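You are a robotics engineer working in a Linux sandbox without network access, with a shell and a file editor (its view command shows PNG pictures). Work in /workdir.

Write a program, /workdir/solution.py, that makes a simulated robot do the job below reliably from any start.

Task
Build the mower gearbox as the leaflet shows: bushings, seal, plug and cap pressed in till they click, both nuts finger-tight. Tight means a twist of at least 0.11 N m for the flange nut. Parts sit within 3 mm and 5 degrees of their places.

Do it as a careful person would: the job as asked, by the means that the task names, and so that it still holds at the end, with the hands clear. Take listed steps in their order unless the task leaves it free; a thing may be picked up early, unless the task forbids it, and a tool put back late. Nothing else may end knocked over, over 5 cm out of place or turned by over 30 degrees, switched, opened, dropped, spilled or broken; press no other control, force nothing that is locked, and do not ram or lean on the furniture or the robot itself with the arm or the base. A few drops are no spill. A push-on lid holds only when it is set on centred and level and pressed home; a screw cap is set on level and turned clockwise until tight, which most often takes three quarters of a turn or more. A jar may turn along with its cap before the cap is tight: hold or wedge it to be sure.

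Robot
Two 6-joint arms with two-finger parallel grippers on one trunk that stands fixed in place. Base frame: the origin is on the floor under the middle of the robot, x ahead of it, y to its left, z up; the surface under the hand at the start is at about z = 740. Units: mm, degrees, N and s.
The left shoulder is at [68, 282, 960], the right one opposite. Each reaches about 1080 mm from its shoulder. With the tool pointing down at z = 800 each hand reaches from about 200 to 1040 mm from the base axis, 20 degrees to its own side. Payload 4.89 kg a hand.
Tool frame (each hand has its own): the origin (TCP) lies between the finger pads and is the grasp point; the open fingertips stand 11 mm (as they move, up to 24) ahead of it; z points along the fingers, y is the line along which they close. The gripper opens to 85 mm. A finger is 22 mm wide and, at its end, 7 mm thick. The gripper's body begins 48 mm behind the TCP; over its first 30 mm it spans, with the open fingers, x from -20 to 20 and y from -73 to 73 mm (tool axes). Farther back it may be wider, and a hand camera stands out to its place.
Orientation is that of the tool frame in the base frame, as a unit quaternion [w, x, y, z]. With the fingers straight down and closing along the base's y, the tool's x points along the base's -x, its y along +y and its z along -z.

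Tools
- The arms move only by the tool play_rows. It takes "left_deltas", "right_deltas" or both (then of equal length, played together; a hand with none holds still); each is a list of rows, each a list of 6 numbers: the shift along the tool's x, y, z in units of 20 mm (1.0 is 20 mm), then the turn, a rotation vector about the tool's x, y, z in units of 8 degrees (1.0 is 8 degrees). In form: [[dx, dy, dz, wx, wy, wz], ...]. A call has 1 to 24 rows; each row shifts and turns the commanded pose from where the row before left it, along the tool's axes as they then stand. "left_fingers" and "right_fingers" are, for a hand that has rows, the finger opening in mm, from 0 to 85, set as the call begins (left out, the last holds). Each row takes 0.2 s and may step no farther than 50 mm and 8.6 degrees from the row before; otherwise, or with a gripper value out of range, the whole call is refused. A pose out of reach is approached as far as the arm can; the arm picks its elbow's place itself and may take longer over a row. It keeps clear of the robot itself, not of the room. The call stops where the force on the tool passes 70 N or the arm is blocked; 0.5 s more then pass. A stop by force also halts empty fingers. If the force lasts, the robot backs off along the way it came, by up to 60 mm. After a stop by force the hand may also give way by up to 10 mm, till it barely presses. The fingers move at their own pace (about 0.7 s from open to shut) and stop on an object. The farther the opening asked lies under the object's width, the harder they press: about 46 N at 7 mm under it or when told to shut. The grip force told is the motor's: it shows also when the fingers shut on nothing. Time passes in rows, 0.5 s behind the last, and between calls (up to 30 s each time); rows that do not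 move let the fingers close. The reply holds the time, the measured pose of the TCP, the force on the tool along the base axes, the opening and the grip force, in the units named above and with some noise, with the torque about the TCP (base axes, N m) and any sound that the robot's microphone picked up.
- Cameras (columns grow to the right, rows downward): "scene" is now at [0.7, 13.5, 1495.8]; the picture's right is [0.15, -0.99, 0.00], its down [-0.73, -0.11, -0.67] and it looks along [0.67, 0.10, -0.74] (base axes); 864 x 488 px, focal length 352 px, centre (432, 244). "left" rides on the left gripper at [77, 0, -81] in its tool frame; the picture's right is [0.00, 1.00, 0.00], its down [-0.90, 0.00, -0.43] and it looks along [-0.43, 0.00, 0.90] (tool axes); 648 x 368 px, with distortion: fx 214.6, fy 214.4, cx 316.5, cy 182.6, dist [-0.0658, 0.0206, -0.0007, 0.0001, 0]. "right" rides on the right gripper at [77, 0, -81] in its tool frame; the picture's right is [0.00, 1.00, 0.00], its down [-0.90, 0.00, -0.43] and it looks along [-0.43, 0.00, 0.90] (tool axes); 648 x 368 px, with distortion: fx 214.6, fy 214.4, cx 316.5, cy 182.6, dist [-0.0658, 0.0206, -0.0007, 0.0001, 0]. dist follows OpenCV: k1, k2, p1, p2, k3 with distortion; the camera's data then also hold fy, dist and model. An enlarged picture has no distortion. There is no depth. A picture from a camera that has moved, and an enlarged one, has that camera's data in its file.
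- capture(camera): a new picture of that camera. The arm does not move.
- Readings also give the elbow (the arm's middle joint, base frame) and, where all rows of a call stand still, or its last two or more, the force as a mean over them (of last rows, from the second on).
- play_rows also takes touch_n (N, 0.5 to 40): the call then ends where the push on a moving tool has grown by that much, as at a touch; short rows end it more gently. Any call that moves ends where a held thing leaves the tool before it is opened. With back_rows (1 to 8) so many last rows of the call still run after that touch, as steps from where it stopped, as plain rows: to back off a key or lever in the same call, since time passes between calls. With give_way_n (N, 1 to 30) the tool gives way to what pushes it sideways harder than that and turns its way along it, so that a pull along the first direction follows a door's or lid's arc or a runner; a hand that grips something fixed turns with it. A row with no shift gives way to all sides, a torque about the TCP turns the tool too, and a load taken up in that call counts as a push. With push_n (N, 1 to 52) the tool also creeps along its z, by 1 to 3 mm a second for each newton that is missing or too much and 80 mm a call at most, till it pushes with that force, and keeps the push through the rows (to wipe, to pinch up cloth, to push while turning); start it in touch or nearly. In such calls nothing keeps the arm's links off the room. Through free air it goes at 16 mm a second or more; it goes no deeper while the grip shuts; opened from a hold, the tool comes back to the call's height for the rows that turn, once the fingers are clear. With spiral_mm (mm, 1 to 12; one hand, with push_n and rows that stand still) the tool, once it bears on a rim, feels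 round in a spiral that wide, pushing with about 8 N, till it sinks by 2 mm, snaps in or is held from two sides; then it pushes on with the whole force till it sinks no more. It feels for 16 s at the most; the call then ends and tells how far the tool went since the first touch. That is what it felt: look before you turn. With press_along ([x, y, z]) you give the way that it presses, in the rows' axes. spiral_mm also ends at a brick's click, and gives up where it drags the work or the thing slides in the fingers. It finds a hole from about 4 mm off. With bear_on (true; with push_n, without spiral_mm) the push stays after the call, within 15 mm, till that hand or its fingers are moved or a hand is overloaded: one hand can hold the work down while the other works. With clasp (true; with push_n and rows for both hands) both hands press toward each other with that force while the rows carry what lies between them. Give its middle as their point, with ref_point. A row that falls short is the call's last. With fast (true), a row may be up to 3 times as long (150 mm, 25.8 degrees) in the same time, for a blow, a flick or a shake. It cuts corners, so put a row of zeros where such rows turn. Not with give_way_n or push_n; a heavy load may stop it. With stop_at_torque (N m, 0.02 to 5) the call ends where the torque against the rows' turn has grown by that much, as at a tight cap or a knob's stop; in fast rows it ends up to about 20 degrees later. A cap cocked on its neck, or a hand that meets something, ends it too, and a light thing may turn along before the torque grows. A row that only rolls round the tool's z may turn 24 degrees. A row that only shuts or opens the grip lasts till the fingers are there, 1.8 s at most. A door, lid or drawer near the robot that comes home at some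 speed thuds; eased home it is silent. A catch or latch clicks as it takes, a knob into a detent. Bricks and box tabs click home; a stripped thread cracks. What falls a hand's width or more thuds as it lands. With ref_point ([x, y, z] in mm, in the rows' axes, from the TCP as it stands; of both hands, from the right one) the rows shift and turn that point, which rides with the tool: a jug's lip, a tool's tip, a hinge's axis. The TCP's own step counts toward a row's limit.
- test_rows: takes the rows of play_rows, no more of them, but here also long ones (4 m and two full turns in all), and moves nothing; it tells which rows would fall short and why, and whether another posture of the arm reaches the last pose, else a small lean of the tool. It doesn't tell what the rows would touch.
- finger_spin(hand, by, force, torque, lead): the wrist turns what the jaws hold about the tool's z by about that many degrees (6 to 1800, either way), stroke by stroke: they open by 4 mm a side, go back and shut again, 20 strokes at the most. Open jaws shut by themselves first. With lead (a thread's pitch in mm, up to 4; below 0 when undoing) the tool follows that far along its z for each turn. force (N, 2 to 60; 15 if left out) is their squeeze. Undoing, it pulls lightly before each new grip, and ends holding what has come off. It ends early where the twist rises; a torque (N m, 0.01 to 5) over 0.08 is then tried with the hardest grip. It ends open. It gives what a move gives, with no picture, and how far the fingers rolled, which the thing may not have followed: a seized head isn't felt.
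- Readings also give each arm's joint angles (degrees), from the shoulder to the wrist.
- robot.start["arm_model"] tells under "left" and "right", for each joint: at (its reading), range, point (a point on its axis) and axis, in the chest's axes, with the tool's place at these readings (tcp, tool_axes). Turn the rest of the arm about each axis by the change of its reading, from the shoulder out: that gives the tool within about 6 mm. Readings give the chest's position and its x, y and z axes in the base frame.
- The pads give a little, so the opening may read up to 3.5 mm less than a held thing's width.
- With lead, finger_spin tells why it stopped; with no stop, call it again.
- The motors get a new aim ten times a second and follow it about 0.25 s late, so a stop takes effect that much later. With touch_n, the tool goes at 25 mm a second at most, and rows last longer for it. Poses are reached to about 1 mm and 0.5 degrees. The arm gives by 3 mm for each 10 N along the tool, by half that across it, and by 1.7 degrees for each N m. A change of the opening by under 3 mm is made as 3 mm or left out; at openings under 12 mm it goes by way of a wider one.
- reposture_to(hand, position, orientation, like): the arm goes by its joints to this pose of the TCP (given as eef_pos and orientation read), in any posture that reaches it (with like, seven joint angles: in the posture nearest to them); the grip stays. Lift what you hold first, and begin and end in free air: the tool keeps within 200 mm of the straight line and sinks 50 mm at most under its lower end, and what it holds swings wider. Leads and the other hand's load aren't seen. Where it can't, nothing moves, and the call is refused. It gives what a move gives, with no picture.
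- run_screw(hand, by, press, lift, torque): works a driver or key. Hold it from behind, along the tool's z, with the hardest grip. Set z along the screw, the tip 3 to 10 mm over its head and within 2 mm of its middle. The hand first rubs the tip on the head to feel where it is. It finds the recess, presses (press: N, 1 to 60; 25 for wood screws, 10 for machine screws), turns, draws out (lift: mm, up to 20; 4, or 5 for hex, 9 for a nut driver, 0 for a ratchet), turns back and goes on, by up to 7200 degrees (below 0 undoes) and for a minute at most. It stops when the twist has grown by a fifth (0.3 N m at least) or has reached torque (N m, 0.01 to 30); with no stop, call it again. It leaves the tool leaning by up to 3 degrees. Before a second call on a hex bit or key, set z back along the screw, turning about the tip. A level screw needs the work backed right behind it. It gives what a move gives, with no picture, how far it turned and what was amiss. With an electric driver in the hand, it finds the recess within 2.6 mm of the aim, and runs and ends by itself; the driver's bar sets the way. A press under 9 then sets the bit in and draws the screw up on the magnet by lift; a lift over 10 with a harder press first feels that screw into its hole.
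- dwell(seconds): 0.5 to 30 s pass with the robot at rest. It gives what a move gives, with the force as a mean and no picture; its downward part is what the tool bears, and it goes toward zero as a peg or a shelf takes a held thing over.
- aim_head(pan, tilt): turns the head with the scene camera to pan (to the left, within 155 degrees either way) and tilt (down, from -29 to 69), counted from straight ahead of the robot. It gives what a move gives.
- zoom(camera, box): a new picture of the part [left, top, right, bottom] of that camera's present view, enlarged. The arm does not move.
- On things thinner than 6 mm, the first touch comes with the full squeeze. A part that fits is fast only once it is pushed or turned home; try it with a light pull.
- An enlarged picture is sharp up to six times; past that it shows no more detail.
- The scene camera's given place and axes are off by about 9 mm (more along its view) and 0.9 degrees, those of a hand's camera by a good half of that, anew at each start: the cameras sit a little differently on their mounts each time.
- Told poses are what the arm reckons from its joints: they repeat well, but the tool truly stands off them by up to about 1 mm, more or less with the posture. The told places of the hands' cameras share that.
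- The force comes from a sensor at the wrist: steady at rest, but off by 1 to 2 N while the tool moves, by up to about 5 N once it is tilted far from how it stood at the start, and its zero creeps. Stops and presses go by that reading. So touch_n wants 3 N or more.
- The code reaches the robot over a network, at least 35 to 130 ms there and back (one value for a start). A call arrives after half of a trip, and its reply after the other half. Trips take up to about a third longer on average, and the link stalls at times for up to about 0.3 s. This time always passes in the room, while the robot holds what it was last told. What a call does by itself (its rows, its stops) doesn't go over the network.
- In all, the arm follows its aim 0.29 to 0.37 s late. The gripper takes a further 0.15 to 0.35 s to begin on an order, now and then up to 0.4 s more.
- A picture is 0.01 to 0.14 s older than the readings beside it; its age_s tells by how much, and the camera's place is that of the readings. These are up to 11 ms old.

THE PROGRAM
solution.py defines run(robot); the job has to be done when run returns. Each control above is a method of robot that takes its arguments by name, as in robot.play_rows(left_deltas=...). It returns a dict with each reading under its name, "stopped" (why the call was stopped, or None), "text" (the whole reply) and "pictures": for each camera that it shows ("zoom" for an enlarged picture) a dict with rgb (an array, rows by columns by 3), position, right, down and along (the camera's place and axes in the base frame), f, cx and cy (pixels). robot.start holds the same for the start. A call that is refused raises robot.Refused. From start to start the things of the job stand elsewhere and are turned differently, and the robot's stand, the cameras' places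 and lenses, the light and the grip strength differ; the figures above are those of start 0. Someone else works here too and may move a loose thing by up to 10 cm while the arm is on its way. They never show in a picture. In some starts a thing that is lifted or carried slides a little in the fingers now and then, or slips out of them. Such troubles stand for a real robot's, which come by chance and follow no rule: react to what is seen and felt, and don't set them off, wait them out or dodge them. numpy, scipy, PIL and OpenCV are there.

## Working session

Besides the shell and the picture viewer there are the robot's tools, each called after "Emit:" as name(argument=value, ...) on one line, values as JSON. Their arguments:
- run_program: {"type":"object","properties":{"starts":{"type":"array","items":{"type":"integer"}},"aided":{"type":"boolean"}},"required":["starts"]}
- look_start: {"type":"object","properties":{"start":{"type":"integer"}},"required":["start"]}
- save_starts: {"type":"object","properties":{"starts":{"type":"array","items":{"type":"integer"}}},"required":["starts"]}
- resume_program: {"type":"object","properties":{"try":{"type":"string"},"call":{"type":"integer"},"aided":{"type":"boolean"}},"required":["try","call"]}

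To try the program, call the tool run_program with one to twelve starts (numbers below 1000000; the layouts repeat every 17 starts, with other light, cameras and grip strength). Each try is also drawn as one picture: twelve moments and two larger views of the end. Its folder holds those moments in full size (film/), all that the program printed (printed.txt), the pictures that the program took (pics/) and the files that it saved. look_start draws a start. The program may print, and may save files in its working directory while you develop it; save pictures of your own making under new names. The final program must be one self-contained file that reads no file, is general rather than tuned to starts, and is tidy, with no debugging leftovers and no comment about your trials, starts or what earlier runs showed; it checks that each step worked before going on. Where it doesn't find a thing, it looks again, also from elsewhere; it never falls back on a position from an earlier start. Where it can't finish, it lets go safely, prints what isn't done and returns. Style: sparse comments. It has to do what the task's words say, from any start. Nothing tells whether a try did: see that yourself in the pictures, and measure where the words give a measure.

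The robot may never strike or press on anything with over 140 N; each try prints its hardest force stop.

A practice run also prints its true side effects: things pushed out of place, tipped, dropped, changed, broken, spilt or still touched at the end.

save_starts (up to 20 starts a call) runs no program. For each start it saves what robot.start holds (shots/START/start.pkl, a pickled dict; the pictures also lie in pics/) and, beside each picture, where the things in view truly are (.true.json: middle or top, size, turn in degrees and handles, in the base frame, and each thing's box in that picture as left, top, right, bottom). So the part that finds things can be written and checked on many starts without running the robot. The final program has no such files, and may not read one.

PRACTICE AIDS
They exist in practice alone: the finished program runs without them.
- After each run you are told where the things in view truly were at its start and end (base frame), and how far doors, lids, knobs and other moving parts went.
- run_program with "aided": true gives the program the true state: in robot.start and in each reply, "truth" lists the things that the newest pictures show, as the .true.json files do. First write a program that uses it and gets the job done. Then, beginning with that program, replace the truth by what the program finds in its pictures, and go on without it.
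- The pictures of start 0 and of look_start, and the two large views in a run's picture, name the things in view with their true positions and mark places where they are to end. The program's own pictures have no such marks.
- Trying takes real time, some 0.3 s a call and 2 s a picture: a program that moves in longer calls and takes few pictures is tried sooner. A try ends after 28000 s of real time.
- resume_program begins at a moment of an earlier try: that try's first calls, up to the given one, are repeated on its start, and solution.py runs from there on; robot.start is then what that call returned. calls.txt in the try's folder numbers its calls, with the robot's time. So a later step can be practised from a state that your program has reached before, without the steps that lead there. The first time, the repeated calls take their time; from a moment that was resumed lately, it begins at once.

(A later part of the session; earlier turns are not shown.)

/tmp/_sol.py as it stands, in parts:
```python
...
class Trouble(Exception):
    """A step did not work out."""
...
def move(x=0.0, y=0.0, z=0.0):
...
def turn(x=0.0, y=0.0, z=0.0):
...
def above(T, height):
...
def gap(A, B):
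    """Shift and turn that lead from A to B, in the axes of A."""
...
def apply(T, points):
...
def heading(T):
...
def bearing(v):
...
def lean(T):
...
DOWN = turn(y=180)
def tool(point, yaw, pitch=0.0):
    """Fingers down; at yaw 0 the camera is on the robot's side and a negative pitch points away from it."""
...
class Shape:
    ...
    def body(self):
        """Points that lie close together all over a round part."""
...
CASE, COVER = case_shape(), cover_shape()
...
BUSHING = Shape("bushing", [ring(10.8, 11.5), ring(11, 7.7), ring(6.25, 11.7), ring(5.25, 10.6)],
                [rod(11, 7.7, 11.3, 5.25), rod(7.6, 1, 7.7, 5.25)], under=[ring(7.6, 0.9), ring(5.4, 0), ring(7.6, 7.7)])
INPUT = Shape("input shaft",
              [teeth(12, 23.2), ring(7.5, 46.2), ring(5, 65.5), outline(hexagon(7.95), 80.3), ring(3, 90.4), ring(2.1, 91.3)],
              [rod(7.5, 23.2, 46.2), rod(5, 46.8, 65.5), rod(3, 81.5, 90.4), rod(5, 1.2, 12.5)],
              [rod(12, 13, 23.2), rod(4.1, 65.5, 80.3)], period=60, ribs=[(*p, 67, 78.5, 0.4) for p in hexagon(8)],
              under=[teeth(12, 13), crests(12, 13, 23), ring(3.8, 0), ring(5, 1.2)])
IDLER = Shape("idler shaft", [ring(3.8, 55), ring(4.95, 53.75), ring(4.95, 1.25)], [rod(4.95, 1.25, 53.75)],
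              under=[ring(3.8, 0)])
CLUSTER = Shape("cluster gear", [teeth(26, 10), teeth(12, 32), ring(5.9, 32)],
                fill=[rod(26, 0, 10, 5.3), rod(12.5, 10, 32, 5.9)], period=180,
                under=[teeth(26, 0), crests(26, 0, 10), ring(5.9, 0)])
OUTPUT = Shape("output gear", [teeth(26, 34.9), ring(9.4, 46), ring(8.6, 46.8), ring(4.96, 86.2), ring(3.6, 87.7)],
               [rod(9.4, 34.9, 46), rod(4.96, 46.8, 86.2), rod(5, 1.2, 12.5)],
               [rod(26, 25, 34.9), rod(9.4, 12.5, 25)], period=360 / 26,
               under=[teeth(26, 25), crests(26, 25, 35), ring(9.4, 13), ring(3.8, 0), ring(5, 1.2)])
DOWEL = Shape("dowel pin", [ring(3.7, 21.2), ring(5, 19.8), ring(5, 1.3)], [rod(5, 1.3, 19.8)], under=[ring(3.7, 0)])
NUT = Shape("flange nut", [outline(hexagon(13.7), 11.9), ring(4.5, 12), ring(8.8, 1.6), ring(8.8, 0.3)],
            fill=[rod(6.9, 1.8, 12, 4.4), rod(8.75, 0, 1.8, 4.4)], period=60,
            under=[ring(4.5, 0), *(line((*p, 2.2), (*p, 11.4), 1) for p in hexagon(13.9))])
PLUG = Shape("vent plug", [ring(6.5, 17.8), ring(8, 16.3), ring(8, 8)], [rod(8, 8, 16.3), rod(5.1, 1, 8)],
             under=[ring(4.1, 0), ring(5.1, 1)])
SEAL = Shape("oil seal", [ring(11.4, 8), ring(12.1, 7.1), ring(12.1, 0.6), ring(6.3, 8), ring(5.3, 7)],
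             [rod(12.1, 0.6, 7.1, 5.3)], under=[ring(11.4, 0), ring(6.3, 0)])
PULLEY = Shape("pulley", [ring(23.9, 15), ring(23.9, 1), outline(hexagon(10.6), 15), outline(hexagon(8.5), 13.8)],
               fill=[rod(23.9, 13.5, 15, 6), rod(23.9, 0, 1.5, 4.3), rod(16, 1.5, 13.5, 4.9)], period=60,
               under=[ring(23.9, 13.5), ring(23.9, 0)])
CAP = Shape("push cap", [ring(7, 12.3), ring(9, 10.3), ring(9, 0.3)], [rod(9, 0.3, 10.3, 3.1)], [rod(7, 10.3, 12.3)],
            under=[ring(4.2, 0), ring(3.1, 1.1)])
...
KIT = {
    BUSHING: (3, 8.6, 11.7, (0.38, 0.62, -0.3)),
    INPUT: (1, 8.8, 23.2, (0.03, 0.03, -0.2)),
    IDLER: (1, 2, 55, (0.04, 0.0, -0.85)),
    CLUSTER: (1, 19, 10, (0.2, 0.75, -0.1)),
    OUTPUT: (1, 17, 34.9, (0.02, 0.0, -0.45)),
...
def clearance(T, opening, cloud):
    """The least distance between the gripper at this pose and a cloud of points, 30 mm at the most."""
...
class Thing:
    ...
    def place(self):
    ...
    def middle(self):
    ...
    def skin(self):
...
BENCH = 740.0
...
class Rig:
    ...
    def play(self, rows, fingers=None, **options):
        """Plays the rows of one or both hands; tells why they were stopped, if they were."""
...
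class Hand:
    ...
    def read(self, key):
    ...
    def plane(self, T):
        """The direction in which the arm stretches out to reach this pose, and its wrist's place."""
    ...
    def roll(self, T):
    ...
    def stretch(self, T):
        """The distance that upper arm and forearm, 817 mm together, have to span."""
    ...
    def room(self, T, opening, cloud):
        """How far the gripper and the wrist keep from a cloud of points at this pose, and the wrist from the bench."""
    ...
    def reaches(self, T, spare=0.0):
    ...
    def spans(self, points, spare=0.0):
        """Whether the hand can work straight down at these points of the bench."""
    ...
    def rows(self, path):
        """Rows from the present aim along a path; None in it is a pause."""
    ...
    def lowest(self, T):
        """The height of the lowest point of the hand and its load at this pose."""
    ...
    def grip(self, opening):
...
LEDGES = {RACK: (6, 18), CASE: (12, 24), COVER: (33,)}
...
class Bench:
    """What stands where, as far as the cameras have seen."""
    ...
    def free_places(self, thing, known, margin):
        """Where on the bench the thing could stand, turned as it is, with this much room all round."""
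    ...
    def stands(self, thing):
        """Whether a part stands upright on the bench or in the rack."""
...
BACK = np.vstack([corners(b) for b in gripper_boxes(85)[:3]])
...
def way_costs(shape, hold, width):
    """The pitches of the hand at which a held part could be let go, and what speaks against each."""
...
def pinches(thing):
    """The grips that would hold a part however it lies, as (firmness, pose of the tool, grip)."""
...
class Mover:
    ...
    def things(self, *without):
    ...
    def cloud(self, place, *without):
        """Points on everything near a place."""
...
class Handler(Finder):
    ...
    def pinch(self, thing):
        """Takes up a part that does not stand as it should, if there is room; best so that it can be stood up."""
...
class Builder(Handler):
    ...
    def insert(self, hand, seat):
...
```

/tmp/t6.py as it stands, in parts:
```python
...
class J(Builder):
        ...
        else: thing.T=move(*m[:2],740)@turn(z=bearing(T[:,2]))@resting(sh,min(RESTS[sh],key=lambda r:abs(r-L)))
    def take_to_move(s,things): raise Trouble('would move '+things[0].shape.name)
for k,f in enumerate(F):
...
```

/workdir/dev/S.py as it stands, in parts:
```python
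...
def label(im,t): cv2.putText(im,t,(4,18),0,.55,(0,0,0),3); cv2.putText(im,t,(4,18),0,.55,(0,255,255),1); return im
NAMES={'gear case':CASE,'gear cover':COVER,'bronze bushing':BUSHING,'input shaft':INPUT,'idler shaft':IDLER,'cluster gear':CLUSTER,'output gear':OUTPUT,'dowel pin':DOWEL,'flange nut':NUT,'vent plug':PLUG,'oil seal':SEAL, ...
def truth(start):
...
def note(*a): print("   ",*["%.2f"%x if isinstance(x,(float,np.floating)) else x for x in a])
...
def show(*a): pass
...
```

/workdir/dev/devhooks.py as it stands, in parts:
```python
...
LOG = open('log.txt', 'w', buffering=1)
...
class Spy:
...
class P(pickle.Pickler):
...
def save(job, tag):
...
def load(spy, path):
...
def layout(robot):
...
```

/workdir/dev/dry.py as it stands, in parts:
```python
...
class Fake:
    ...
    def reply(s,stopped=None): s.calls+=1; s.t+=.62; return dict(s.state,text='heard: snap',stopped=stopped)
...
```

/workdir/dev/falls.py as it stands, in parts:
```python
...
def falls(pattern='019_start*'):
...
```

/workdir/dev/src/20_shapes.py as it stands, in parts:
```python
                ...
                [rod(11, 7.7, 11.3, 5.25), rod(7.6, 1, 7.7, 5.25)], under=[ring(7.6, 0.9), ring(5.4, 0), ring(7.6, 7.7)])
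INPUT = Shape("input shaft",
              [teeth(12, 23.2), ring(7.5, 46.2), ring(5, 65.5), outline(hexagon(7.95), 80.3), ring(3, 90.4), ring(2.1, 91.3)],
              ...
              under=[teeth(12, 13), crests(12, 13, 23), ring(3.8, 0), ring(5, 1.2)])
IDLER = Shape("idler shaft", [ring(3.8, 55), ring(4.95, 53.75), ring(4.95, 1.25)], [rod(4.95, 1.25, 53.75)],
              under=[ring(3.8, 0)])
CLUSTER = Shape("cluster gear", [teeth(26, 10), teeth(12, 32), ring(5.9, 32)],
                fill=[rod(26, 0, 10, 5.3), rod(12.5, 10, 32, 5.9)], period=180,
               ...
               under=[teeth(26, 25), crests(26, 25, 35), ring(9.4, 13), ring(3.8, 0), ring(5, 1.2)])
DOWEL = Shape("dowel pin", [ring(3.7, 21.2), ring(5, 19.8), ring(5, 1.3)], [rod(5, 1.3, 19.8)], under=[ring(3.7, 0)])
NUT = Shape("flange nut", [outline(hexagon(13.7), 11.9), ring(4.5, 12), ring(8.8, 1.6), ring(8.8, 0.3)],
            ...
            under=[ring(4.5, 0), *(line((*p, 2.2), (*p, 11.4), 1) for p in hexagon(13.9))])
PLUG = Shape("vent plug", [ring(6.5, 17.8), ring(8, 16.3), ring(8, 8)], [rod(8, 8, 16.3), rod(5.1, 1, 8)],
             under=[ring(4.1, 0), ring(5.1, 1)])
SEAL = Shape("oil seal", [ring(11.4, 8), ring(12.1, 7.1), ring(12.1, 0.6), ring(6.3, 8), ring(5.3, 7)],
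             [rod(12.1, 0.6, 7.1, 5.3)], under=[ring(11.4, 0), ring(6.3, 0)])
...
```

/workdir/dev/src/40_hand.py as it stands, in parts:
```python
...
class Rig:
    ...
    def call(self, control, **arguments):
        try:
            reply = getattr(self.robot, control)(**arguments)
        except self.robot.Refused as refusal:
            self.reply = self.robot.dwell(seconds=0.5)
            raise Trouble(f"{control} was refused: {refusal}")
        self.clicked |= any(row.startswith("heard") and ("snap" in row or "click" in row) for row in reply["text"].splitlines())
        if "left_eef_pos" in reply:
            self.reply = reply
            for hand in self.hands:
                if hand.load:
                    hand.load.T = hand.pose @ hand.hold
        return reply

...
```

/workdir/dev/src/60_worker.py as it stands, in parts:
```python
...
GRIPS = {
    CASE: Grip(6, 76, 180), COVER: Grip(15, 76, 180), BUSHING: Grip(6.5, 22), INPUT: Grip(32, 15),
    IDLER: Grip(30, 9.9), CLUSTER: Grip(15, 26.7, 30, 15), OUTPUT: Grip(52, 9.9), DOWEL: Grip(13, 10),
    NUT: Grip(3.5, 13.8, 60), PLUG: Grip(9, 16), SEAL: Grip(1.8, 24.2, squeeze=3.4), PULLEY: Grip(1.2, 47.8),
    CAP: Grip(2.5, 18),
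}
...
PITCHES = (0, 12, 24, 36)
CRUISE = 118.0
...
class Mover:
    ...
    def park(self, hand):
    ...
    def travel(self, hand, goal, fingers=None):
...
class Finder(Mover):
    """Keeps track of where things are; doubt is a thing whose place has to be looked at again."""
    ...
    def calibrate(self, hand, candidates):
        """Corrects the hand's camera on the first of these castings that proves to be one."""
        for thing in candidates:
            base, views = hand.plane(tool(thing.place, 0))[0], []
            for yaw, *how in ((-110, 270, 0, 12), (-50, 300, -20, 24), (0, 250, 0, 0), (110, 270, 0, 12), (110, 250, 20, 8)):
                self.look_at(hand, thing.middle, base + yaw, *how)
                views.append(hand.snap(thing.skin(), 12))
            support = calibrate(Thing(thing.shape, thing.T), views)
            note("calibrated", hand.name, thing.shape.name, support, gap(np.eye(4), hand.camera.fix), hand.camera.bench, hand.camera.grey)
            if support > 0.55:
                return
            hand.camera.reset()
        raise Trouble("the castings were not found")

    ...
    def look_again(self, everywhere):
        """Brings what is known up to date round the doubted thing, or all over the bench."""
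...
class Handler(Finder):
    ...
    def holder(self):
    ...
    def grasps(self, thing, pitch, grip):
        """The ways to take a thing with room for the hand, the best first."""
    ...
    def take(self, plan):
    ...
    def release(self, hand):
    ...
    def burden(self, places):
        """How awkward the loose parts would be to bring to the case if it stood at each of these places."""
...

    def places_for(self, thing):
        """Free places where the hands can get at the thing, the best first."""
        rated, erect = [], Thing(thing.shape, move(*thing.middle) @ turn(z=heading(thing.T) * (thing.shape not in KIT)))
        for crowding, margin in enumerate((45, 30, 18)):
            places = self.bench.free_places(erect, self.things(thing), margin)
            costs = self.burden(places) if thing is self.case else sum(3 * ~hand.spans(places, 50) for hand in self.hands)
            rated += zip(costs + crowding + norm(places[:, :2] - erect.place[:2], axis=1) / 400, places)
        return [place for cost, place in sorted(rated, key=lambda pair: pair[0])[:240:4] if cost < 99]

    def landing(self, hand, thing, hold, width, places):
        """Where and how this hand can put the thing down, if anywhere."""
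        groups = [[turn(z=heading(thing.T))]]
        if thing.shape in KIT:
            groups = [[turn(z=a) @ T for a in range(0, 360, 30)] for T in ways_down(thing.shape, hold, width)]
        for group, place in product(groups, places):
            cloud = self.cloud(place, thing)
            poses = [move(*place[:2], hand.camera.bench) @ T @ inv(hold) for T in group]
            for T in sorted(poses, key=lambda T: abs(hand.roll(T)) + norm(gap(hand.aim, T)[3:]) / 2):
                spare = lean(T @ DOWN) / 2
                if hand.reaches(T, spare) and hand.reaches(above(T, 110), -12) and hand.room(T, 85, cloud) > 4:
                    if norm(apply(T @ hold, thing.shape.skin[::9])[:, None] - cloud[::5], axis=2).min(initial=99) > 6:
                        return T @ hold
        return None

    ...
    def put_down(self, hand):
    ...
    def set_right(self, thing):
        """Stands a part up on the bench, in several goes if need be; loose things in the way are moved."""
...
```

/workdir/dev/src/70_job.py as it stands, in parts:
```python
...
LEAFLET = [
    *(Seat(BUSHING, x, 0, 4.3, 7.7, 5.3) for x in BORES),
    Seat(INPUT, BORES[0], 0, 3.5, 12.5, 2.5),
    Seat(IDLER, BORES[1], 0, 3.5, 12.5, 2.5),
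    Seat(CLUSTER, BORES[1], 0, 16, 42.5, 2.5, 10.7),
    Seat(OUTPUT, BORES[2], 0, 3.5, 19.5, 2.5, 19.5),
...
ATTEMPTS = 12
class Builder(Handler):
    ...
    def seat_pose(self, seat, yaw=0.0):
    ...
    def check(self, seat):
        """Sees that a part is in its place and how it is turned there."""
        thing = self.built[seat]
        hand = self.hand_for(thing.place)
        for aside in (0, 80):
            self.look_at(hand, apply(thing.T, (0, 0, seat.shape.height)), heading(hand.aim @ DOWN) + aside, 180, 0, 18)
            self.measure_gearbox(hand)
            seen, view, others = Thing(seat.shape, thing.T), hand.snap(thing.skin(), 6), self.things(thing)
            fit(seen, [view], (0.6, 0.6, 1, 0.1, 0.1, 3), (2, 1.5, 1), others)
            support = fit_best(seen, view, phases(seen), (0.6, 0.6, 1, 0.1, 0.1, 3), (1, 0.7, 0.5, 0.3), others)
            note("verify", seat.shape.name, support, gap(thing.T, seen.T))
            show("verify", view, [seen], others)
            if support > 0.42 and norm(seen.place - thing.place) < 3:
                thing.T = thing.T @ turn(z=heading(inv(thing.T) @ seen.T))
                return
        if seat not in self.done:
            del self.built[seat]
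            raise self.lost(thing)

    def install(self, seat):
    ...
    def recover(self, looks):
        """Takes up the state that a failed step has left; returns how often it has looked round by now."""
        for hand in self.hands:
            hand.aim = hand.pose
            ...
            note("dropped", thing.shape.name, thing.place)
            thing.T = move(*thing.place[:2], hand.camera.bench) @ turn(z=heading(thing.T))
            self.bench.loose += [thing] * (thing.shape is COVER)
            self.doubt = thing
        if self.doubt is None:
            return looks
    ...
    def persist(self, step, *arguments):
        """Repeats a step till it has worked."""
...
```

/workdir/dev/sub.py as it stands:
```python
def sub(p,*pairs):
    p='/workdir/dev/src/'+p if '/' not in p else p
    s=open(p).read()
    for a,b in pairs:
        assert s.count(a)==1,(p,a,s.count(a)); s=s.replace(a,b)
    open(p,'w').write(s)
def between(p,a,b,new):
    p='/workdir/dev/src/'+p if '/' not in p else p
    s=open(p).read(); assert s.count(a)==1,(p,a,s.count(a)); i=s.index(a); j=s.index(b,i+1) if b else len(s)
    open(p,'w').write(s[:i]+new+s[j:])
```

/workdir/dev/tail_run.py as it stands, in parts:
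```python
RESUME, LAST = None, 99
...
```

```bash
cd /workdir/dev; cat > /tmp/t7.py <<'EOF'
import sys; sys.path.insert(0,'/workdir/dev')
from falls import *
POSES=pickle.load(open('/tmp/poses.pkl','rb')); F=falls()
for k in (64,44,28):
    th=Thing(F[k]['shape'],POSES[k]); print(k,th.middle,lean(th.T),th.skin()[:,2].min()); best={}
    own=apply(th.T,th.shape.body())
    for f,T,g in pinches(th):
        p=round(gap(turn(z=heading(T@DOWN))@DOWN,T)[4]); P,c=way_costs(th.shape,inv(T)@th.T,g.width)
        ok=apply(T, BACK)[:, 2].min() > own[:, 2].min() + 12 and clearance(T,g.width+3,own[::3])>0.5
        if ok and f-c.min()>best.get(p,(-999,))[0]: best[p]=(f-c.min(),f,c.min(),P[c.argmin()],g.width,g.tip)
    for p in sorted(best): print(p,np.array(best[p]))
EOF
python3 /tmp/t7.py
```

```text
64 [540.74  12.55 749.02] 179.9999165875819 740.11769223009
-40 [-10.31   3.71  14.02  50.    15.95   9.96]
-32 [-10.99   2.81  13.8   58.    15.95   9.2 ]
-24 [-11.4    3.09  14.49  60.    15.95   9.28]
-16 [-12.19   3.98  16.17  59.    15.95  10.02]
-8 [-13.23   4.33  17.56  61.    15.95  10.66]
0 [-14.59   4.67  19.27  60.    15.95  12.15]
8 [-15.13   4.35  19.48 -43.    15.95  10.8 ]
16 [-13.65   4.17  17.83 -44.    15.95  10.21]
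24 [-12.75   3.94  16.69 -42.    15.95   9.98]
32 [-11.59   3.43  15.01 -43.    15.95   9.61]
40 [-10.46   3.71  14.17 -44.    15.95   9.96]
48 [ -9.99   2.92  12.91 -42.    15.95  10.2 ]
56 [-10.07   2.19  12.26 -34.    15.95  10.44]
44 [515.96 448.62 746.09] 179.99993944824465 740.2377164241071
-40 [-15.35   1.5   16.85  59.    15.2    1.66]
-32 [-15.82   0.77  16.59  61.    15.78   1.15]
-24 [-16.32   1.66  17.98  63.    15.2    1.41]
-16 [-17.23   2.46  19.69  62.    15.2    1.89]
-8 [-17.51   2.86  20.37  37.    15.15   2.48]
0 [-17.46   3.4   20.87  45.    15.2    2.58]
8 [-17.42   2.95  20.37 -37.    15.2    2.33]
16 [-17.65   2.64  20.29 -29.    15.2    2.17]
24 [-17.8    2.41  20.21 -21.    15.2    2.27]
32 [-16.62   2.15  18.77 -43.    15.15   2.04]
40 [-15.42   1.5   16.92 -44.    15.2    1.66]
48 [-15.21   1.36  16.57 -42.    15.2    2.06]
56 [-14.43   0.35  14.78 -40.    15.2    2.06]
28 [522.93 -15.73 748.03] 101.00006417681472 740.112502723738
-48 [-11.12   0.61  11.73 -24.    12.56   5.92]
-40 [-3.08  0.89  3.96 43.   17.58  1.  ]
-32 [-3.12  1.18  4.3  54.   17.58  0.96]
-24 [-2.93  1.84  4.77 59.   17.58  0.94]
-16 [-3.88  1.81  5.69 64.   16.05  9.22]
-8 [-8.01  3.63 11.64 -7.   17.58  0.92]
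0 [-7.44  4.14 11.58 -1.   16.05  8.73]
8 [-8.01  3.63 11.64  7.   17.58  0.92]
16 [-8.17  3.55 11.72 15.   17.58  0.92]
24 [-8.33  3.47 11.8  23.   17.58  0.92]
32 [-8.49  3.39 11.88 31.   17.58  0.92]
40 [ -3.08   0.89   3.96 -43.    17.58   1.  ]
48 [ -1.4    0.05   1.45 -44.    16.49   9.78]
56 [ -0.5    0.73   1.22 -36.    17.04   8.33]
```

```bash
cd /workdir/dev; cat >> /tmp/t6.py <<'EOF'
if '-d' in sys.argv:
    th.T=POSES[sel[-1]]; cloud=job.cloud(th.middle,th); print([(t.shape.name,t.place.round()) for t in job.things(th) if norm(t.place-th.place)<150])
    n=0
    for f,T,g in pinches(th):
        p=round(gap(turn(z=heading(T@DOWN))@DOWN,T)[4]); P,c=way_costs(th.shape,inv(T)@th.T,g.width)
        if p==48 and f-c.min()>-11 and n<12: n+=1; print(round(heading(T@DOWN)),[(h.reaches(T),h.reaches(above(T,110),-12),round(h.room(T,32,cloud),1)) for h in job.hands], c.min())
EOF
python3 /tmp/t6.py 64 -d | cut -c1-220
```

```text
64 vent p 180 r p48 w16+16 z10 ay0.0 -> p-42 lean90 hov1.3 | l p-0 w18+16 z9 ay1.0 -> p1 lean90 hov0.0 | l p0 w18+16 z9 ay1.0 -> p-1 lean90 hov0.0 | r p-8 w16+16 z13 ay0.0 -> p-29 lean69 hov0.0 | l p-8 w16+16 z13 ay0.0 -
[('pulley', array([589., 123., 740.])), ('push cap', array([ 560., -122.,  740.])), ('bushing', array([444., -48., 740.])), ('output gear', array([429.,  89., 740.])), ('bushing', array([533., -12., 740.])), ('flange nut
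-95 [(np.True_, np.True_, 1.0), (np.True_, np.True_, 1.0)] 11.647937496430409
-95 [(np.True_, np.True_, 1.9), (np.True_, np.True_, 1.9)] 12.281270829763063
-95 [(np.True_, np.True_, 2.9), (np.True_, np.True_, 2.9)] 12.914604163095774
-95 [(np.True_, np.True_, 3.9), (np.True_, np.True_, 3.9)] 13.547937496428403
-95 [(np.True_, np.True_, 4.3), (np.True_, np.True_, 4.3)] 14.181270829761097
-95 [(np.True_, np.True_, 3.9), (np.True_, np.True_, 3.9)] 12.914603289356691
-80 [(np.True_, np.True_, -1.9), (np.True_, np.True_, -1.9)] 12.274245763371077
-80 [(np.True_, np.True_, -1.0), (np.True_, np.True_, -1.0)] 12.907579096703712
-80 [(np.True_, np.True_, -0.1), (np.True_, np.True_, -0.1)] 13.540912430036466
-65 [(np.True_, np.True_, -3.9), (np.True_, np.True_, -3.9)] 12.274528500253089
-65 [(np.True_, np.True_, -4.0), (np.True_, np.True_, -4.0)] 12.907861833585859
-65 [(np.True_, np.True_, -3.2), (np.True_, np.True_, -3.2)] 13.541195166918735
```

```bash
cd /workdir/dev; python3 - <<'EOF'
s=open('/tmp/t6.py').read()
s=s[:s.index("if '-d' in sys.argv")]
s=s.replace("""    def take_to_move""","""    def pinch(s,th):
        if '-d' in sys.argv:
            cloud=s.cloud(th.middle,th); print('at',th.middle,round(lean(th.T)),round(bearing(th.T[:,2])),'near',round(norm(cloud-th.middle,axis=1).min()))
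            L=sorted([(f-way_costs(th.shape,inv(T)@th.T,g.width)[1].min(),T,g) for f,T,g in pinches(th)],key=lambda h:-h[0]); seen=set()
            for m,T,g in L:
                key=round(gap(turn(z=heading(T@DOWN))@DOWN,T)[4]),round(heading(T@DOWN))
                if key in seen or len(seen)>5: continue
                seen.add(key); print('   ',round(m,1),key,[(int(h.reaches(T)),int(h.reaches(above(T,110),-12)),round(h.roll(T)),round(h.stretch(T)),round(float(h.room(T,32,cloud)))) for h in s.hands])
        return super().pinch(th)
    def take_to_move""")
open('/tmp/t6.py','w').write(s)
EOF
python3 /tmp/t6.py 64 -d | cut -c1-220 | head -24
```

```text
at [540.74  12.55 749.02] 180 -95 near 15
    -10.0 (-48, 85) [(1, 1, 128, 667, 3), (1, 1, 72, 418, 3)]
    -10.0 (48, -95) [(1, 1, -52, 667, 3), (1, 1, -108, 418, 3)]
    -10.0 (48, -140) [(1, 1, -93, 517, -2), (0, 0, -166, 382, -2)]
    -10.0 (-48, 40) [(1, 1, 87, 517, -2), (1, 1, 14, 382, -2)]
    -10.0 (48, -50) [(1, 1, -16, 745, -4), (1, 1, -64, 568, -4)]
    -10.0 (-48, 130) [(0, 0, 164, 745, -4), (1, 1, 116, 568, -4)]
at [474.  16. 748.] 90 60 near 54
    2.7 (-40, -120) [(1, 1, -106, 449, -4), (1, 1, -160, 682, -4)]
    2.6 (48, 60) [(1, 1, 71, 454, -2), (1, 1, 19, 717, -2)]
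    2.6 (-48, -120) [(1, 1, -109, 454, -2), (1, 1, -161, 717, -2)]
    2.2 (56, 60) [(1, 1, 69, 463, -5), (1, 1, 19, 748, -5)]
    2.2 (-56, -120) [(1, 1, -111, 463, -5), (1, 1, -161, 748, -5)]
    1.9 (-32, -120) [(1, 1, -103, 448, -4), (1, 1, -159, 647, -4)]
at [474.  16. 748.] 90 60 near 54
    2.7 (-40, -120) [(1, 1, -106, 449, -4), (1, 1, -160, 682, -4)]
    2.6 (-48, -120) [(1, 1, -109, 454, -2), (1, 1, -161, 717, -2)]
    2.6 (48, 60) [(1, 1, 71, 454, -2), (1, 1, 19, 717, -2)]
    2.2 (-56, -120) [(1, 1, -111, 463, -5), (1, 1, -161, 748, -5)]
    2.2 (56, 60) [(1, 1, 69, 463, -5), (1, 1, 19, 748, -5)]
    1.9 (-32, -120) [(1, 1, -103, 448, -4), (1, 1, -159, 647, -4)]
at [474.  16. 748.] 90 60 near 54
    2.7 (-40, -120) [(1, 1, -106, 449, -4), (1, 1, -160, 682, -4)]
    2.6 (-48, -120) [(1, 1, -109, 454, -2), (1, 1, -161, 717, -2)]
```

```bash
cd /workdir/dev; cat > /tmp/e.py <<'EOF'
exec(open('/workdir/dev/sub.py').read())
between('60_worker.py','    def places_for','    def landing','''    def places_for(self, thing):
        """Free places where the hands can get at the thing, the best first; for a small part a little by chance."""
        small, rated = thing.shape in KIT, []
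        erect = Thing(thing.shape, move(*thing.middle) @ turn(z=0 if small else heading(thing.T)))
        for crowding, margin in enumerate((75, 45, 30, 18)[not small:]):
            places = self.bench.free_places(erect, self.things(thing), margin)
            costs = self.burden(places) if thing is self.case else sum(3 * ~hand.spans(places, 50) for hand in self.hands)
            if small:
                costs = costs + np.maximum(places[:, 0] - 650, 0) / 120 + self.chance.uniform(0, 0.6, len(places))
            rated += zip(costs + crowding + norm(places[:, :2] - erect.place[:2], axis=1) / 400, places)
        return [place for cost, place in sorted(rated, key=lambda pair: pair[0])[:60] if cost < 99]

''')
sub('60_worker.py',("key=lambda T: abs(hand.roll(T)) + norm(gap(hand.aim, T)[3:]) / 2):","key=lambda T: abs(abs(hand.roll(T)) - 70) + norm(gap(hand.aim, T)[3:]) / 3):"))
between('70_job.py','''            thing.T = move(*thing.place[:2], hand.camera.bench) @ turn''','        if self.doubt is None:','''            seat = next((seat for seat in LEAFLET if seat not in self.done), LEAFLET[-1])
            if thing.shape is seat.shape and lean(thing.T) < 5 and norm((thing.T - self.seat_pose(seat))[:2, 3]) < 6:
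                self.built[seat], thing.T = thing, self.seat_pose(seat, heading(inv(self.case.T) @ thing.T))
            else:
                thing.T = move(*thing.middle[:2], hand.camera.bench) @ turn(z=heading(thing.T))
                self.bench.loose += [thing] * (thing.shape is COVER)
                self.doubt = thing
''')
sub('70_job.py',('''            del self.built[seat]
''','''            del self.built[seat]
            self.bench.loose += [thing] * (seat.shape is COVER)
'''))
EOF
python3 /tmp/e.py; export OMP_NUM_THREADS=1; python3 /tmp/t6.py 64 44 28 54 13 | sed 's/ ay0.0//g; s/ hov-\?0.0//g'| cut -c1-220
cat > tail_drop.py <<'EOF'
NAME = {CASE: 'gear case', COVER: 'gear cover', BUSHING: 'bronze bushing', INPUT: 'input shaft', IDLER: 'idler shaft', CLUSTER: 'cluster gear', OUTPUT: 'output gear', DOWEL: 'dowel pin', NUT: 'flange nut', PLUG: 'vent plug', SEAL: 'oil seal', PULLEY: 'drive pulley', CAP: 'push cap'}
_full = run
_examine = Finder.examine
def truths(job): t = job.rig.robot.truth or []; return t['things'] if isinstance(t, dict) else t
def examine(job, thing):
    ok = _examine(job, thing)
    LOG.write(f"EXAM {thing.shape.name} {ok} lean={lean(thing.T):.0f} {thing.middle} true={[(t['centre'], t['tilt']) for t in truths(job) if t['name'] == NAME[thing.shape] and norm(thing.middle[:2] - t['centre'][:2]) < 60]}\n")
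    return ok
Finder.examine = examine
_strays = Bench.strays
def strays(B, views, shapes, known):
    for v in views[:2] * (len(views) < 5): show('wide', v, [], known)
    return _strays(B, views, shapes, known)
Bench.strays = strays
def slip(job, hand, path):
    """dev: plays the path with the fingers opened, then shuts them again as after a real slip"""
    w = hand.opening; load, hand.load = hand.load, None
    job.rig.play({hand: hand.rows([*path, None])}, min(w + 14, 85)); hand.aim = hand.pose; hand.grip(max(hand.grasp.width - 10, 0)); hand.load = load
    load.T = hand.pose @ hand.hold
    LOG.write(f"DROP {load.shape.name} at {load.middle}\n")
    raise Trouble('injected slip')
def run(robot):
    if DROPS is not None and layout(robot) not in DROPS: return _full(robot)
    spy = Spy(robot)
    if RESUME: job = load(spy, RESUME[0])
    else: job = Builder(spy); job.persist(job.explore); save(job, -1)
    rng = np.random.default_rng(int(abs(robot.start['left_eef_pos'][0]) * 10) + SEED); t0 = job.rig.reply['time']
    def drop(thing):
        for pitch in PITCHES:
            plans = job.grasps(thing, pitch, GRIPS[thing.shape])
            if plans: break
        else: return
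        job.take(plans[0]); hand = plans[0].hand
        places = job.bench.free_places(Thing(PULLEY, thing.T), job.things(), 5)
        if rng.random() < ONTOP: places = np.vstack([apply(t.T, rng.uniform(-1, 1, (9, 3)) * (60, 30, 0)) for t in job.things() if t.shape in LEDGES])
        places = places[hand.spans(places, 60) & (places[:, 0] > 500)]
        if not len(places): return job.put_down(hand)
        P = places[rng.integers(len(places))]; yaw = hand.plane(tool(P, 0))[0]
        d = turn(z=rng.uniform(0, 360))[:3, 0] * rng.uniform(0.2, 1); T = tool(P - 60 * d, yaw, rng.choice([0, 0, 25, -25])); T = above(T, BENCH + CRUISE - hand.lowest(T))
        job.travel(hand, T); state['dropped'] = True
        slip(job, hand, [(move(*100 * d) @ T, 25 * norm(d) + 5)])
    def step(thing):
        if job.holder(): job.put_down(job.holder())
        if not state['dropped'] and thing in job.bench.loose and job.bench.stands(thing): drop(thing)
        if sum(t.shape is thing.shape for t in job.bench.loose) < KIT[thing.shape][0]: job.look_again(True)
        things = [t for t in job.bench.loose if t.shape is thing.shape]
        if len(things) < KIT[thing.shape][0]: raise Trouble('not found')
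        for t in things: job.set_right(t)
    out = []; global ATTEMPTS; ATTEMPTS = 5
    order = [s for s in KIT for _ in range(KIT[s][0])]; rng.shuffle(order)
    for k, shape in enumerate(FIRST + order):
        if job.rig.reply['time'] - t0 > SECONDS: break
        things = [t for t in job.bench.loose if t.shape is shape]; state = dict(dropped=False); t1 = job.rig.reply['time']
        if len(things) < KIT[shape][0]: continue
        save(job, k)
        try: job.persist(step, things[rng.integers(len(things))]); res = 'ok'
        except Trouble as t: res = 'FAIL ' + str(t)
        except Exception: res = 'CRASH'; note(traceback.format_exc())
        if res != 'ok':
            for h in job.hands:
                h.aim = h.pose
                if h.load: job.release(h)
            job.bench.loose = [t for t in job.bench.loose if t.shape not in KIT or job.bench.stands(t)]
        out.append(f"{shape.name[:6]} {res} {job.rig.reply['time'] - t1:.0f}"); LOG.write('RESULT ' + out[-1] + '\n')
    print(' | '.join(out))
    for h in job.hands: job.park(h)
DROPS, SEED, ONTOP, SECONDS, FIRST = None, 0, 0.35, 600, []
EOF
python3 build.py devhooks tail_run tail_drop "FIRST=[BUSHING]; SECONDS=500; ONTOP=0.25"
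```

```text
13 flange 101 l p8 w18+16 z1 -> p9 lean102 | l p40 w18+16 z1 -> p-43 lean18 hov2.8 | 2s
28 flange 101 r p8 w18+16 z1 -> p7 lean102 | l p48 w17+16 z9 -> p-41 lean12 hov1.4 | 2s
44 bushin 180 l p56 w15+16 z2 -> p-40 lean84 hov1.5 | r p32 w22+16 z9 -> p-35 lean0 | 1s
54 bushin 180 l p56 w15+16 z2 -> p-40 lean84 hov1.5 | r p40 w22+16 z9 -> p-27 lean0 | 1s
64 vent p 180 r p48 w16+16 z10 -> p-42 lean90 hov1.3 | l p48 w16+16 z13 -> p-42 lean0 | 2s
2155 lines
```

Emit:
run_program(starts=[28,34,40], aided=true)

```text
start 28: the program ran to its end; ended at 690 s after 261 calls; force stops 5, the hardest at 70 N; side effects: none; picture: runs/020_start28/film.png
truly, at the start (base frame, mm): gear case middle [527.0, 94.0, 775.0], turned -69.0 degrees; input shaft middle [817.0, 90.0, 786.0], turned 171.0 degrees; idler shaft middle [775.0, 265.0, 773.0], turned -90.0 degrees; cluster gear middle [470.0, -231.0, 756.0], turned -22.0 degrees; output gear middle [685.0, 50.0, 784.0], turned -129.0 degrees; dowel pin middle [775.0, 105.0, 750.0], turned -24.0 degrees; dowel pin middle [535.0, 249.0, 750.0], turned 114.0 degrees; gear cover middle [698.0, -168.0, 762.0], turned -5.0 degrees; drive pulley middle [517.0, 311.0, 747.0], turned 115.0 degrees; bronze bushing middle [648.0, 182.0, 746.0], turned 1.0 degrees; bronze bushing middle [579.0, 432.0, 746.0], turned 151.0 degrees; bronze bushing middle [625.0, 233.0, 746.0], turned -157.0 degrees; flange nut middle [479.0, -157.0, 746.0], turned 51.0 degrees; flange nut middle [595.0, -261.0, 746.0], turned -152.0 degrees; oil seal middle [824.0, -4.0, 744.0], turned 15.0 degrees; vent plug middle [825.0, -120.0, 749.0], turned -145.0 degrees
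truly, at the end (base frame, mm): 
bushin ok 90 | pulley ok 38 | cluste ok 75 | vent p ok 95 | oil se ok 48 | dowel  FAIL a move ended early: stopped in row 11 (left hand): the force on the tool passed its limit at 70 N (the readings are from after the stop); the commanded pose is now the measured one 99 | bushin ok 120

start 34: the program ran to its end; ended at 697 s after 271 calls; force stops 0; side effects: none; picture: runs/020_start34/film.png
truly, at the start (base frame, mm): gear case middle [576.0, 249.0, 775.0], turned -85.0 degrees; input shaft middle [821.0, 218.0, 786.0], turned -161.0 degrees; idler shaft middle [825.0, 365.0, 773.0], turned -90.0 degrees; cluster gear middle [756.0, -200.0, 756.0], turned 165.0 degrees; output gear middle [825.0, 307.0, 790.0], turned -90.0 degrees; dowel pin middle [826.0, 525.0, 750.0], turned 39.0 degrees; dowel pin middle [705.0, 334.0, 750.0], turned -40.0 degrees; gear cover middle [811.0, -14.0, 762.0], turned 115.0 degrees; drive pulley middle [659.0, 539.0, 747.0], turned -35.0 degrees; bronze bushing middle [676.0, 283.0, 746.0], turned 116.0 degrees; bronze bushing middle [796.0, 163.0, 746.0], turned -30.0 degrees; bronze bushing middle [667.0, 409.0, 746.0], turned -155.0 degrees; flange nut middle [706.0, 196.0, 746.0], turned -11.0 degrees; flange nut middle [576.0, -153.0, 746.0], turned 65.0 degrees; oil seal middle [636.0, -36.0, 744.0], turned -114.0 degrees; vent plug middle [502.0, -55.0, 749.0], turned 111.0 degrees
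truly, at the end (base frame, mm): gear case middle [576.0, 249.0, 775.0], turned -85.0 degrees; input shaft middle [615.0, -200.0, 750.0], turned 157.0 degrees; idler shaft middle [825.0, 365.0, 773.0], turned -90.0 degrees; cluster gear middle [693.0, -122.0, 756.0], turned 127.0 degrees; output gear middle [677.0, 100.0, 784.0], turned -139.0 degrees; dowel pin middle [826.0, 525.0, 750.0], turned 39.0 degrees; dowel pin middle [705.0, 334.0, 750.0], turned -40.0 degrees; gear cover middle [811.0, -14.0, 762.0], turned 115.0 degrees; drive pulley middle [495.0, 43.0, 747.0], turned -97.0 degrees; bronze bushing middle [582.0, 64.0, 746.0], turned -106.0 degrees; bronze bushing middle [796.0, 163.0, 746.0], turned -30.0 degrees; bronze bushing middle [667.0, 409.0, 746.0], turned -155.0 degrees; flange nut middle [706.0, 196.0, 746.0], turned -11.0 degrees; flange nut middle [666.0, -17.0, 746.0], turned 52.0 degrees; oil seal middle [636.0, -36.0, 744.0], turned -114.0 degrees; vent plug middle [502.0, -55.0, 749.0], turned 111.0 degrees
bushin ok 121 | pulley ok 71 | flange ok 41 | input  ok 115 | cluste ok 127 | output ok 109

start 40: the program ran to its end; ended at 667 s after 252 calls; force stops 0; side effects: none; picture: runs/020_start40/film.png
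truly, at the start (base frame, mm): gear case middle [425.0, 143.0, 775.0], turned 116.0 degrees; input shaft middle [787.0, 340.0, 786.0], turned -35.0 degrees; idler shaft middle [725.0, 315.0, 773.0], turned -90.0 degrees; cluster gear middle [761.0, -154.0, 756.0], turned 12.0 degrees; output gear middle [595.0, 113.0, 784.0], turned -121.0 degrees; dowel pin middle [591.0, 485.0, 750.0], turned 9.0 degrees; dowel pin middle [582.0, 250.0, 750.0], turned -167.0 degrees; gear cover middle [479.0, -206.0, 762.0], turned 54.0 degrees; drive pulley middle [467.0, 341.0, 747.0], turned -43.0 degrees; bronze bushing middle [552.0, 484.0, 746.0], turned -125.0 degrees; bronze bushing middle [638.0, -35.0, 746.0], turned 142.0 degrees; bronze bushing middle [682.0, 121.0, 746.0], turned -14.0 degrees; flange nut middle [626.0, 19.0, 746.0], turned -15.0 degrees; flange nut middle [567.0, -1.0, 746.0], turned -144.0 degrees; oil seal middle [637.0, 137.0, 744.0], turned 88.0 degrees; vent plug middle [685.0, 162.0, 749.0], turned -4.0 degrees
truly, at the end (base frame, mm): gear case middle [425.0, 143.0, 775.0], turned 116.0 degrees; input shaft middle [787.0, 340.0, 786.0], turned -35.0 degrees; idler shaft middle [725.0, 315.0, 773.0], turned -90.0 degrees; cluster gear middle [761.0, -154.0, 756.0], turned 12.0 degrees; output gear middle [595.0, 113.0, 784.0], turned -121.0 degrees; dowel pin middle [591.0, 485.0, 750.0], turned 9.0 degrees; dowel pin middle [582.0, 250.0, 750.0], turned -167.0 degrees; gear cover middle [479.0, -206.0, 762.0], turned 54.0 degrees; drive pulley middle [467.0, 341.0, 747.0], turned -43.0 degrees; bronze bushing middle [552.0, 484.0, 746.0], turned -125.0 degrees; bronze bushing middle [638.0, -35.0, 746.0], turned 142.0 degrees; bronze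 bushing middle [682.0, 121.0, 746.0], turned -14.0 degrees; flange nut middle [626.0, 19.0, 746.0], turned -15.0 degrees; flange nut middle [567.0, -1.0, 746.0], turned -144.0 degrees; oil seal middle [637.0, 137.0, 744.0], turned 88.0 degrees; vent plug middle [685.0, 162.0, 749.0], turned -4.0 degrees
bushin ok 95 | dowel  FAIL not found 469
```

```bash
cd /workdir/runs; for s in 28 34 40; do echo == $s; grep -E "^(DROP|EXAM|RESULT)|TROUBLE|pinch|put down|examine [a-z]" 020_start$s/log.txt | sed 's/Grip(tip=np.float64(\([0-9.]\{4\}\)[0-9]*), width=np.float..(\([0-9.]\{4\}\)[^s]*squeeze=[0-9.]*)/tip \1 w \2/; s/^ *//' | grep -v "injected" | cut -c1-150; done | grep -v "^examine" | head -150
```

```text
== 28
DROP bushing at [764.76 236.61 865.42]
EXAM bushing False lean=67 [863.32  60.09 749.6 ] true=[]
EXAM bushing True lean=68 [833.37 261.82 749.79] true=[([834.0, 261.0, 749.0], 67)]
pinch bushing left -1.06 8.00 Grip(tip=np.float64(9.480487574674498), width=np.float32(21.990852), every=0, phase=0, x=np.float64(-0.2702715900443309)
put down bushing [641.83 148.25 740.48] 3.01 57.16
EXAM bushing True lean=0 [642.17 147.93 746.51] true=[([642.0, 147.0, 746.0], 0)]
RESULT bushin ok 90
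DROP pulley at [773.24 242.81 866.62]
EXAM pulley True lean=0 [855.41 283.62 747.83] true=[]
RESULT pulley ok 38
DROP cluster gear at [682.2  -67.99 884.69]
EXAM cluster gear True lean=0 [636.14 -76.53 756.02] true=[]
EXAM bushing True lean=0 [642.17 147.8  746.43] true=[]
RESULT cluste ok 75
DROP vent plug at [ 511.64 -123.41  868.02]
EXAM vent plug True lean=68 [ 578.57 -112.98  748.23] true=[]
pinch vent plug right 2.06 24.00 Grip(tip=np.float64(13.302777996684881), width=np.float32(16.0), every=0, phase=0, x=np.float64(-0.4224375100643556),
put down vent plug [546.02 -68.01 741.41] 0.14 44.06
EXAM vent plug True lean=0 [546.55 -66.34 749.22] true=[]
RESULT vent p ok 95
DROP oil seal at [ 551.1  -150.6   862.04]
EXAM oil seal True lean=0 [464.55 -58.05 744.05] true=[]
RESULT oil se ok 48
DROP dowel pin at [707.74 439.95 868.7 ]
EXAM bushing True lean=0 [642.29 147.86 746.52] true=[]
EXAM dowel pin False lean=90 [647.31 158.64 745.21] true=[]
EXAM dowel pin True lean=90 [737.74 437.67 745.39] true=[]
pinch dowel pin left 0.34 48.00 Grip(tip=np.float64(4.858983275652577), width=np.float32(9.980268), every=0, phase=0, x=np.float64(0.26942723321974427
TROUBLE a move ended early: stopped in row 14 (left hand): the force on the tool passed its limit at 70 N (the readings are from after the stop); the 
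pinch dowel pin left 0.57 48.00 Grip(tip=np.float64(4.858983275652577), width=np.float32(9.980268), every=0, phase=0, x=np.float64(0.26942723321974427
TROUBLE a move ended early: stopped in row 10 (left hand): the force on the tool passed its limit at 70 N (the readings are from after the stop); the 
pinch dowel pin left 0.46 48.00 Grip(tip=np.float64(4.85898327565269), width=np.float32(9.980268), every=0, phase=0, x=np.float64(0.26942723321974427)
TROUBLE a move ended early: stopped in row 4 (left hand): the force on the tool passed its limit at 70 N (the readings are from after the stop); the c
pinch dowel pin left 0.51 48.00 Grip(tip=np.float64(4.858983275652577), width=np.float32(9.980268), every=0, phase=0, x=np.float64(0.26942723321974427
TROUBLE a move ended early: stopped in row 11 (left hand): the force on the tool passed its limit at 70 N (the readings are from after the stop); the 
RESULT dowel  FAIL a move ended early: stopped in row 11 (left hand): the force on the tool passed its limit at 70 N (the readings are from after the 
DROP bushing at [506.14 441.11 863.46]
EXAM bushing True lean=0 [559.58 432.12 746.52] true=[]
EXAM dowel pin False lean=90 [548.34 137.91 745.2 ] true=[]
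EXAM dowel pin False lean=0 [630.36 714.13 750.81] true=[]
EXAM dowel pin False lean=90 [543.52 152.26 757.2 ] true=[]
EXAM dowel pin False lean=90 [472.32 158.78 745.2 ] true=[]
RESULT bushin ok 120
== 34
DROP bushing at [537.89 431.34 863.98]
EXAM bushing True lean=180 [562.1  526.95 746.38] true=[([562.0, 526.0, 746.0], 180)]
pinch bushing left -15.26 56.00 Grip(tip=np.float64(2.135714006790977), width=np.float32(15.199938), every=0, phase=0, x=np.float64(0.0332433404292942
put down bushing [576.96  61.1  750.63] 84.00 39.88
EXAM bushing True lean=67 [577.02  63.89 749.18] true=[([576.0, 63.0, 749.0], 67)]
pinch bushing left 3.14 24.00 Grip(tip=np.float64(9.521052335853028), width=np.float32(21.991028), every=0, phase=0, x=np.float64(0.11304702743564121)
put down bushing [581.74  63.83 740.78] 3.00 39.97
EXAM bushing True lean=0 [582.56  64.72 746.42] true=[([582.0, 64.0, 746.0], 0)]
RESULT bushin ok 121
DROP pulley at [587.74   1.52 875.17]
EXAM bushing True lean=0 [582.67  64.64 746.49] true=[([582.0, 64.0, 746.0], 0)]
EXAM pulley True lean=0 [496.48  44.25 747.74] true=[([495.0, 43.0, 747.0], 0)]
RESULT pulley ok 71
DROP flange nut at [717.17 -49.5  863.73]
EXAM flange nut True lean=0 [665.79 -16.96 745.88] true=[([666.0, -17.0, 746.0], 0)]
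RESULT flange ok 41
DROP input shaft at [572.16 109.82 903.14]
EXAM bushing True lean=0 [582.38  64.52 746.42] true=[([582.0, 64.0, 746.0], 0)]
EXAM input shaft True lean=99 [519.13 141.61 749.84] true=[([518.0, 141.0, 750.0], 99)]
pinch input shaft left 0.55 48.00 Grip(tip=np.float64(61.833816988236805), width=np.float32(9.97972), every=0, phase=0, x=np.float64(-0.49817940976242
put down input shaft [ 582.04 -128.06  740.51] 0.09 51.08
EXAM input shaft True lean=0 [ 582.2  -126.43  785.64] true=[([582.0, -126.0, 786.0], 0)]
RESULT input  ok 115
DROP cluster gear at [529.73 -42.01 874.17]
EXAM bushing True lean=0 [582.38  64.57 746.4 ] true=[([582.0, 64.0, 746.0], 0)]
EXAM input shaft True lean=99 [ 615.04 -200.49  749.99] true=[([615.0, -200.0, 750.0], 99)]
EXAM cluster gear True lean=122 [ 637.13 -147.46  759.77] true=[([637.0, -147.0, 760.0], 122)]
pinch cluster gear right 1.59 40.00 Grip(tip=np.float64(4.999999546662025), width=np.float32(55.06785), every=0, phase=15, x=np.float64(8.356169587386
put down cluster gear [ 694.76 -124.11  756.75] 36.00 46.79
EXAM cluster gear True lean=0 [ 692.91 -122.15  755.94] true=[([693.0, -122.0, 756.0], 0)]
RESULT cluste ok 127
DROP output gear at [585.02 206.48 901.78]
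EXAM bushing True lean=0 [582.51  64.53 746.35] true=[([582.0, 64.0, 746.0], 0)]
EXAM output gear True lean=52 [576.58 256.05 782.57] true=[([576.0, 255.0, 783.0], 52)]
pinch output gear left 3.59 40.00 Grip(tip=np.float64(72.04710582691132), width=np.float32(9.919895), every=0, phase=0, x=np.float64(-0.01351339217512
put down output gear [677.88 100.   740.51] 0.16 11.67
EXAM output gear True lean=0 [677.99 101.15 783.65] true=[([677.0, 100.0, 784.0], 0)]
RESULT output ok 109
== 40
TROUBLE the bushing is not where it was
EXAM bushing True lean=0 [683.49 123.38 746.15] true=[([682.0, 121.0, 746.0], 0)]
EXAM bushing True lean=0 [638.25 -35.55 746.43] true=[([638.0, -35.0, 746.0], 0)]
EXAM idler shaft True lean=1 [724.86 315.86 786.5 ] true=[([725.0, 315.0, 773.0], 0)]
EXAM input shaft False lean=0 [786.57 341.32 786.06] true=[([787.0, 340.0, 786.0], 0)]
RESULT bushin ok 95
TROUBLE the dowel pin is not where it was
EXAM bushing False lean=0 [549.38 487.12 746.25] true=[([552.0, 484.0, 746.0], 0)]
EXAM bushing False lean=71 [583.53 659.13 748.77] true=[]
EXAM bushing False lean=67 [691.78 663.95 749.81] true=[]
EXAM bushing False lean=0 [563.88 676.02 746.25] true=[]
EXAM dowel pin True lean=2 [590.4  485.53 756.37] true=[([591.0, 485.0, 750.0], 0)]
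pinch dowel pin left 4.71 8.00 Grip(tip=np.float64(12.19473618209031), width=np.float32(9.973516), every=0, phase=0, x=np.float64(0.02912488879405828)
TROUBLE the dowel pin is not where it was
EXAM bushing False lean=0 [680.92 121.13 746.31] true=[([682.0, 121.0, 746.0], 0)]
EXAM bushing False lean=0 [549.25 483.5  746.28] true=[([552.0, 484.0, 746.0], 0)]
TROUBLE there is no place to look from
EXAM bushing False lean=0 [678.18 121.35 746.26] true=[([682.0, 121.0, 746.0], 0)]
EXAM bushing True lean=0 [552.24 486.5  746.07] true=[([552.0, 484.0, 746.0], 0)]
EXAM dowel pin True lean=2 [590.49 485.54 756.01] true=[([591.0, 485.0, 750.0], 0)]
EXAM input shaft False lean=99 [844.86 265.42 750.34] true=[]
EXAM input shaft False lean=99 [ 542.17 -172.83  750.58] true=[]
EXAM input shaft False lean=99 [920.1   66.81 750.29] true=[]
TROUBLE there is no place to look from
EXAM bushing False lean=0 [680.19 120.19 746.31] true=[([682.0, 121.0, 746.0], 0)]
EXAM bushing False lean=0 [548.74 485.28 746.21] true=[([552.0, 484.0, 746.0], 0)]
EXAM dowel pin False lean=90 [ 513.81 -217.85  745.49] true=[]
EXAM input shaft False lean=99 [ 554.54 -184.17  750.4 ] true=[]
EXAM dowel pin False lean=90 [ 557.97 -174.86  745.49] true=[]
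TROUBLE not found
RESULT dowel  FAIL not found 469
```

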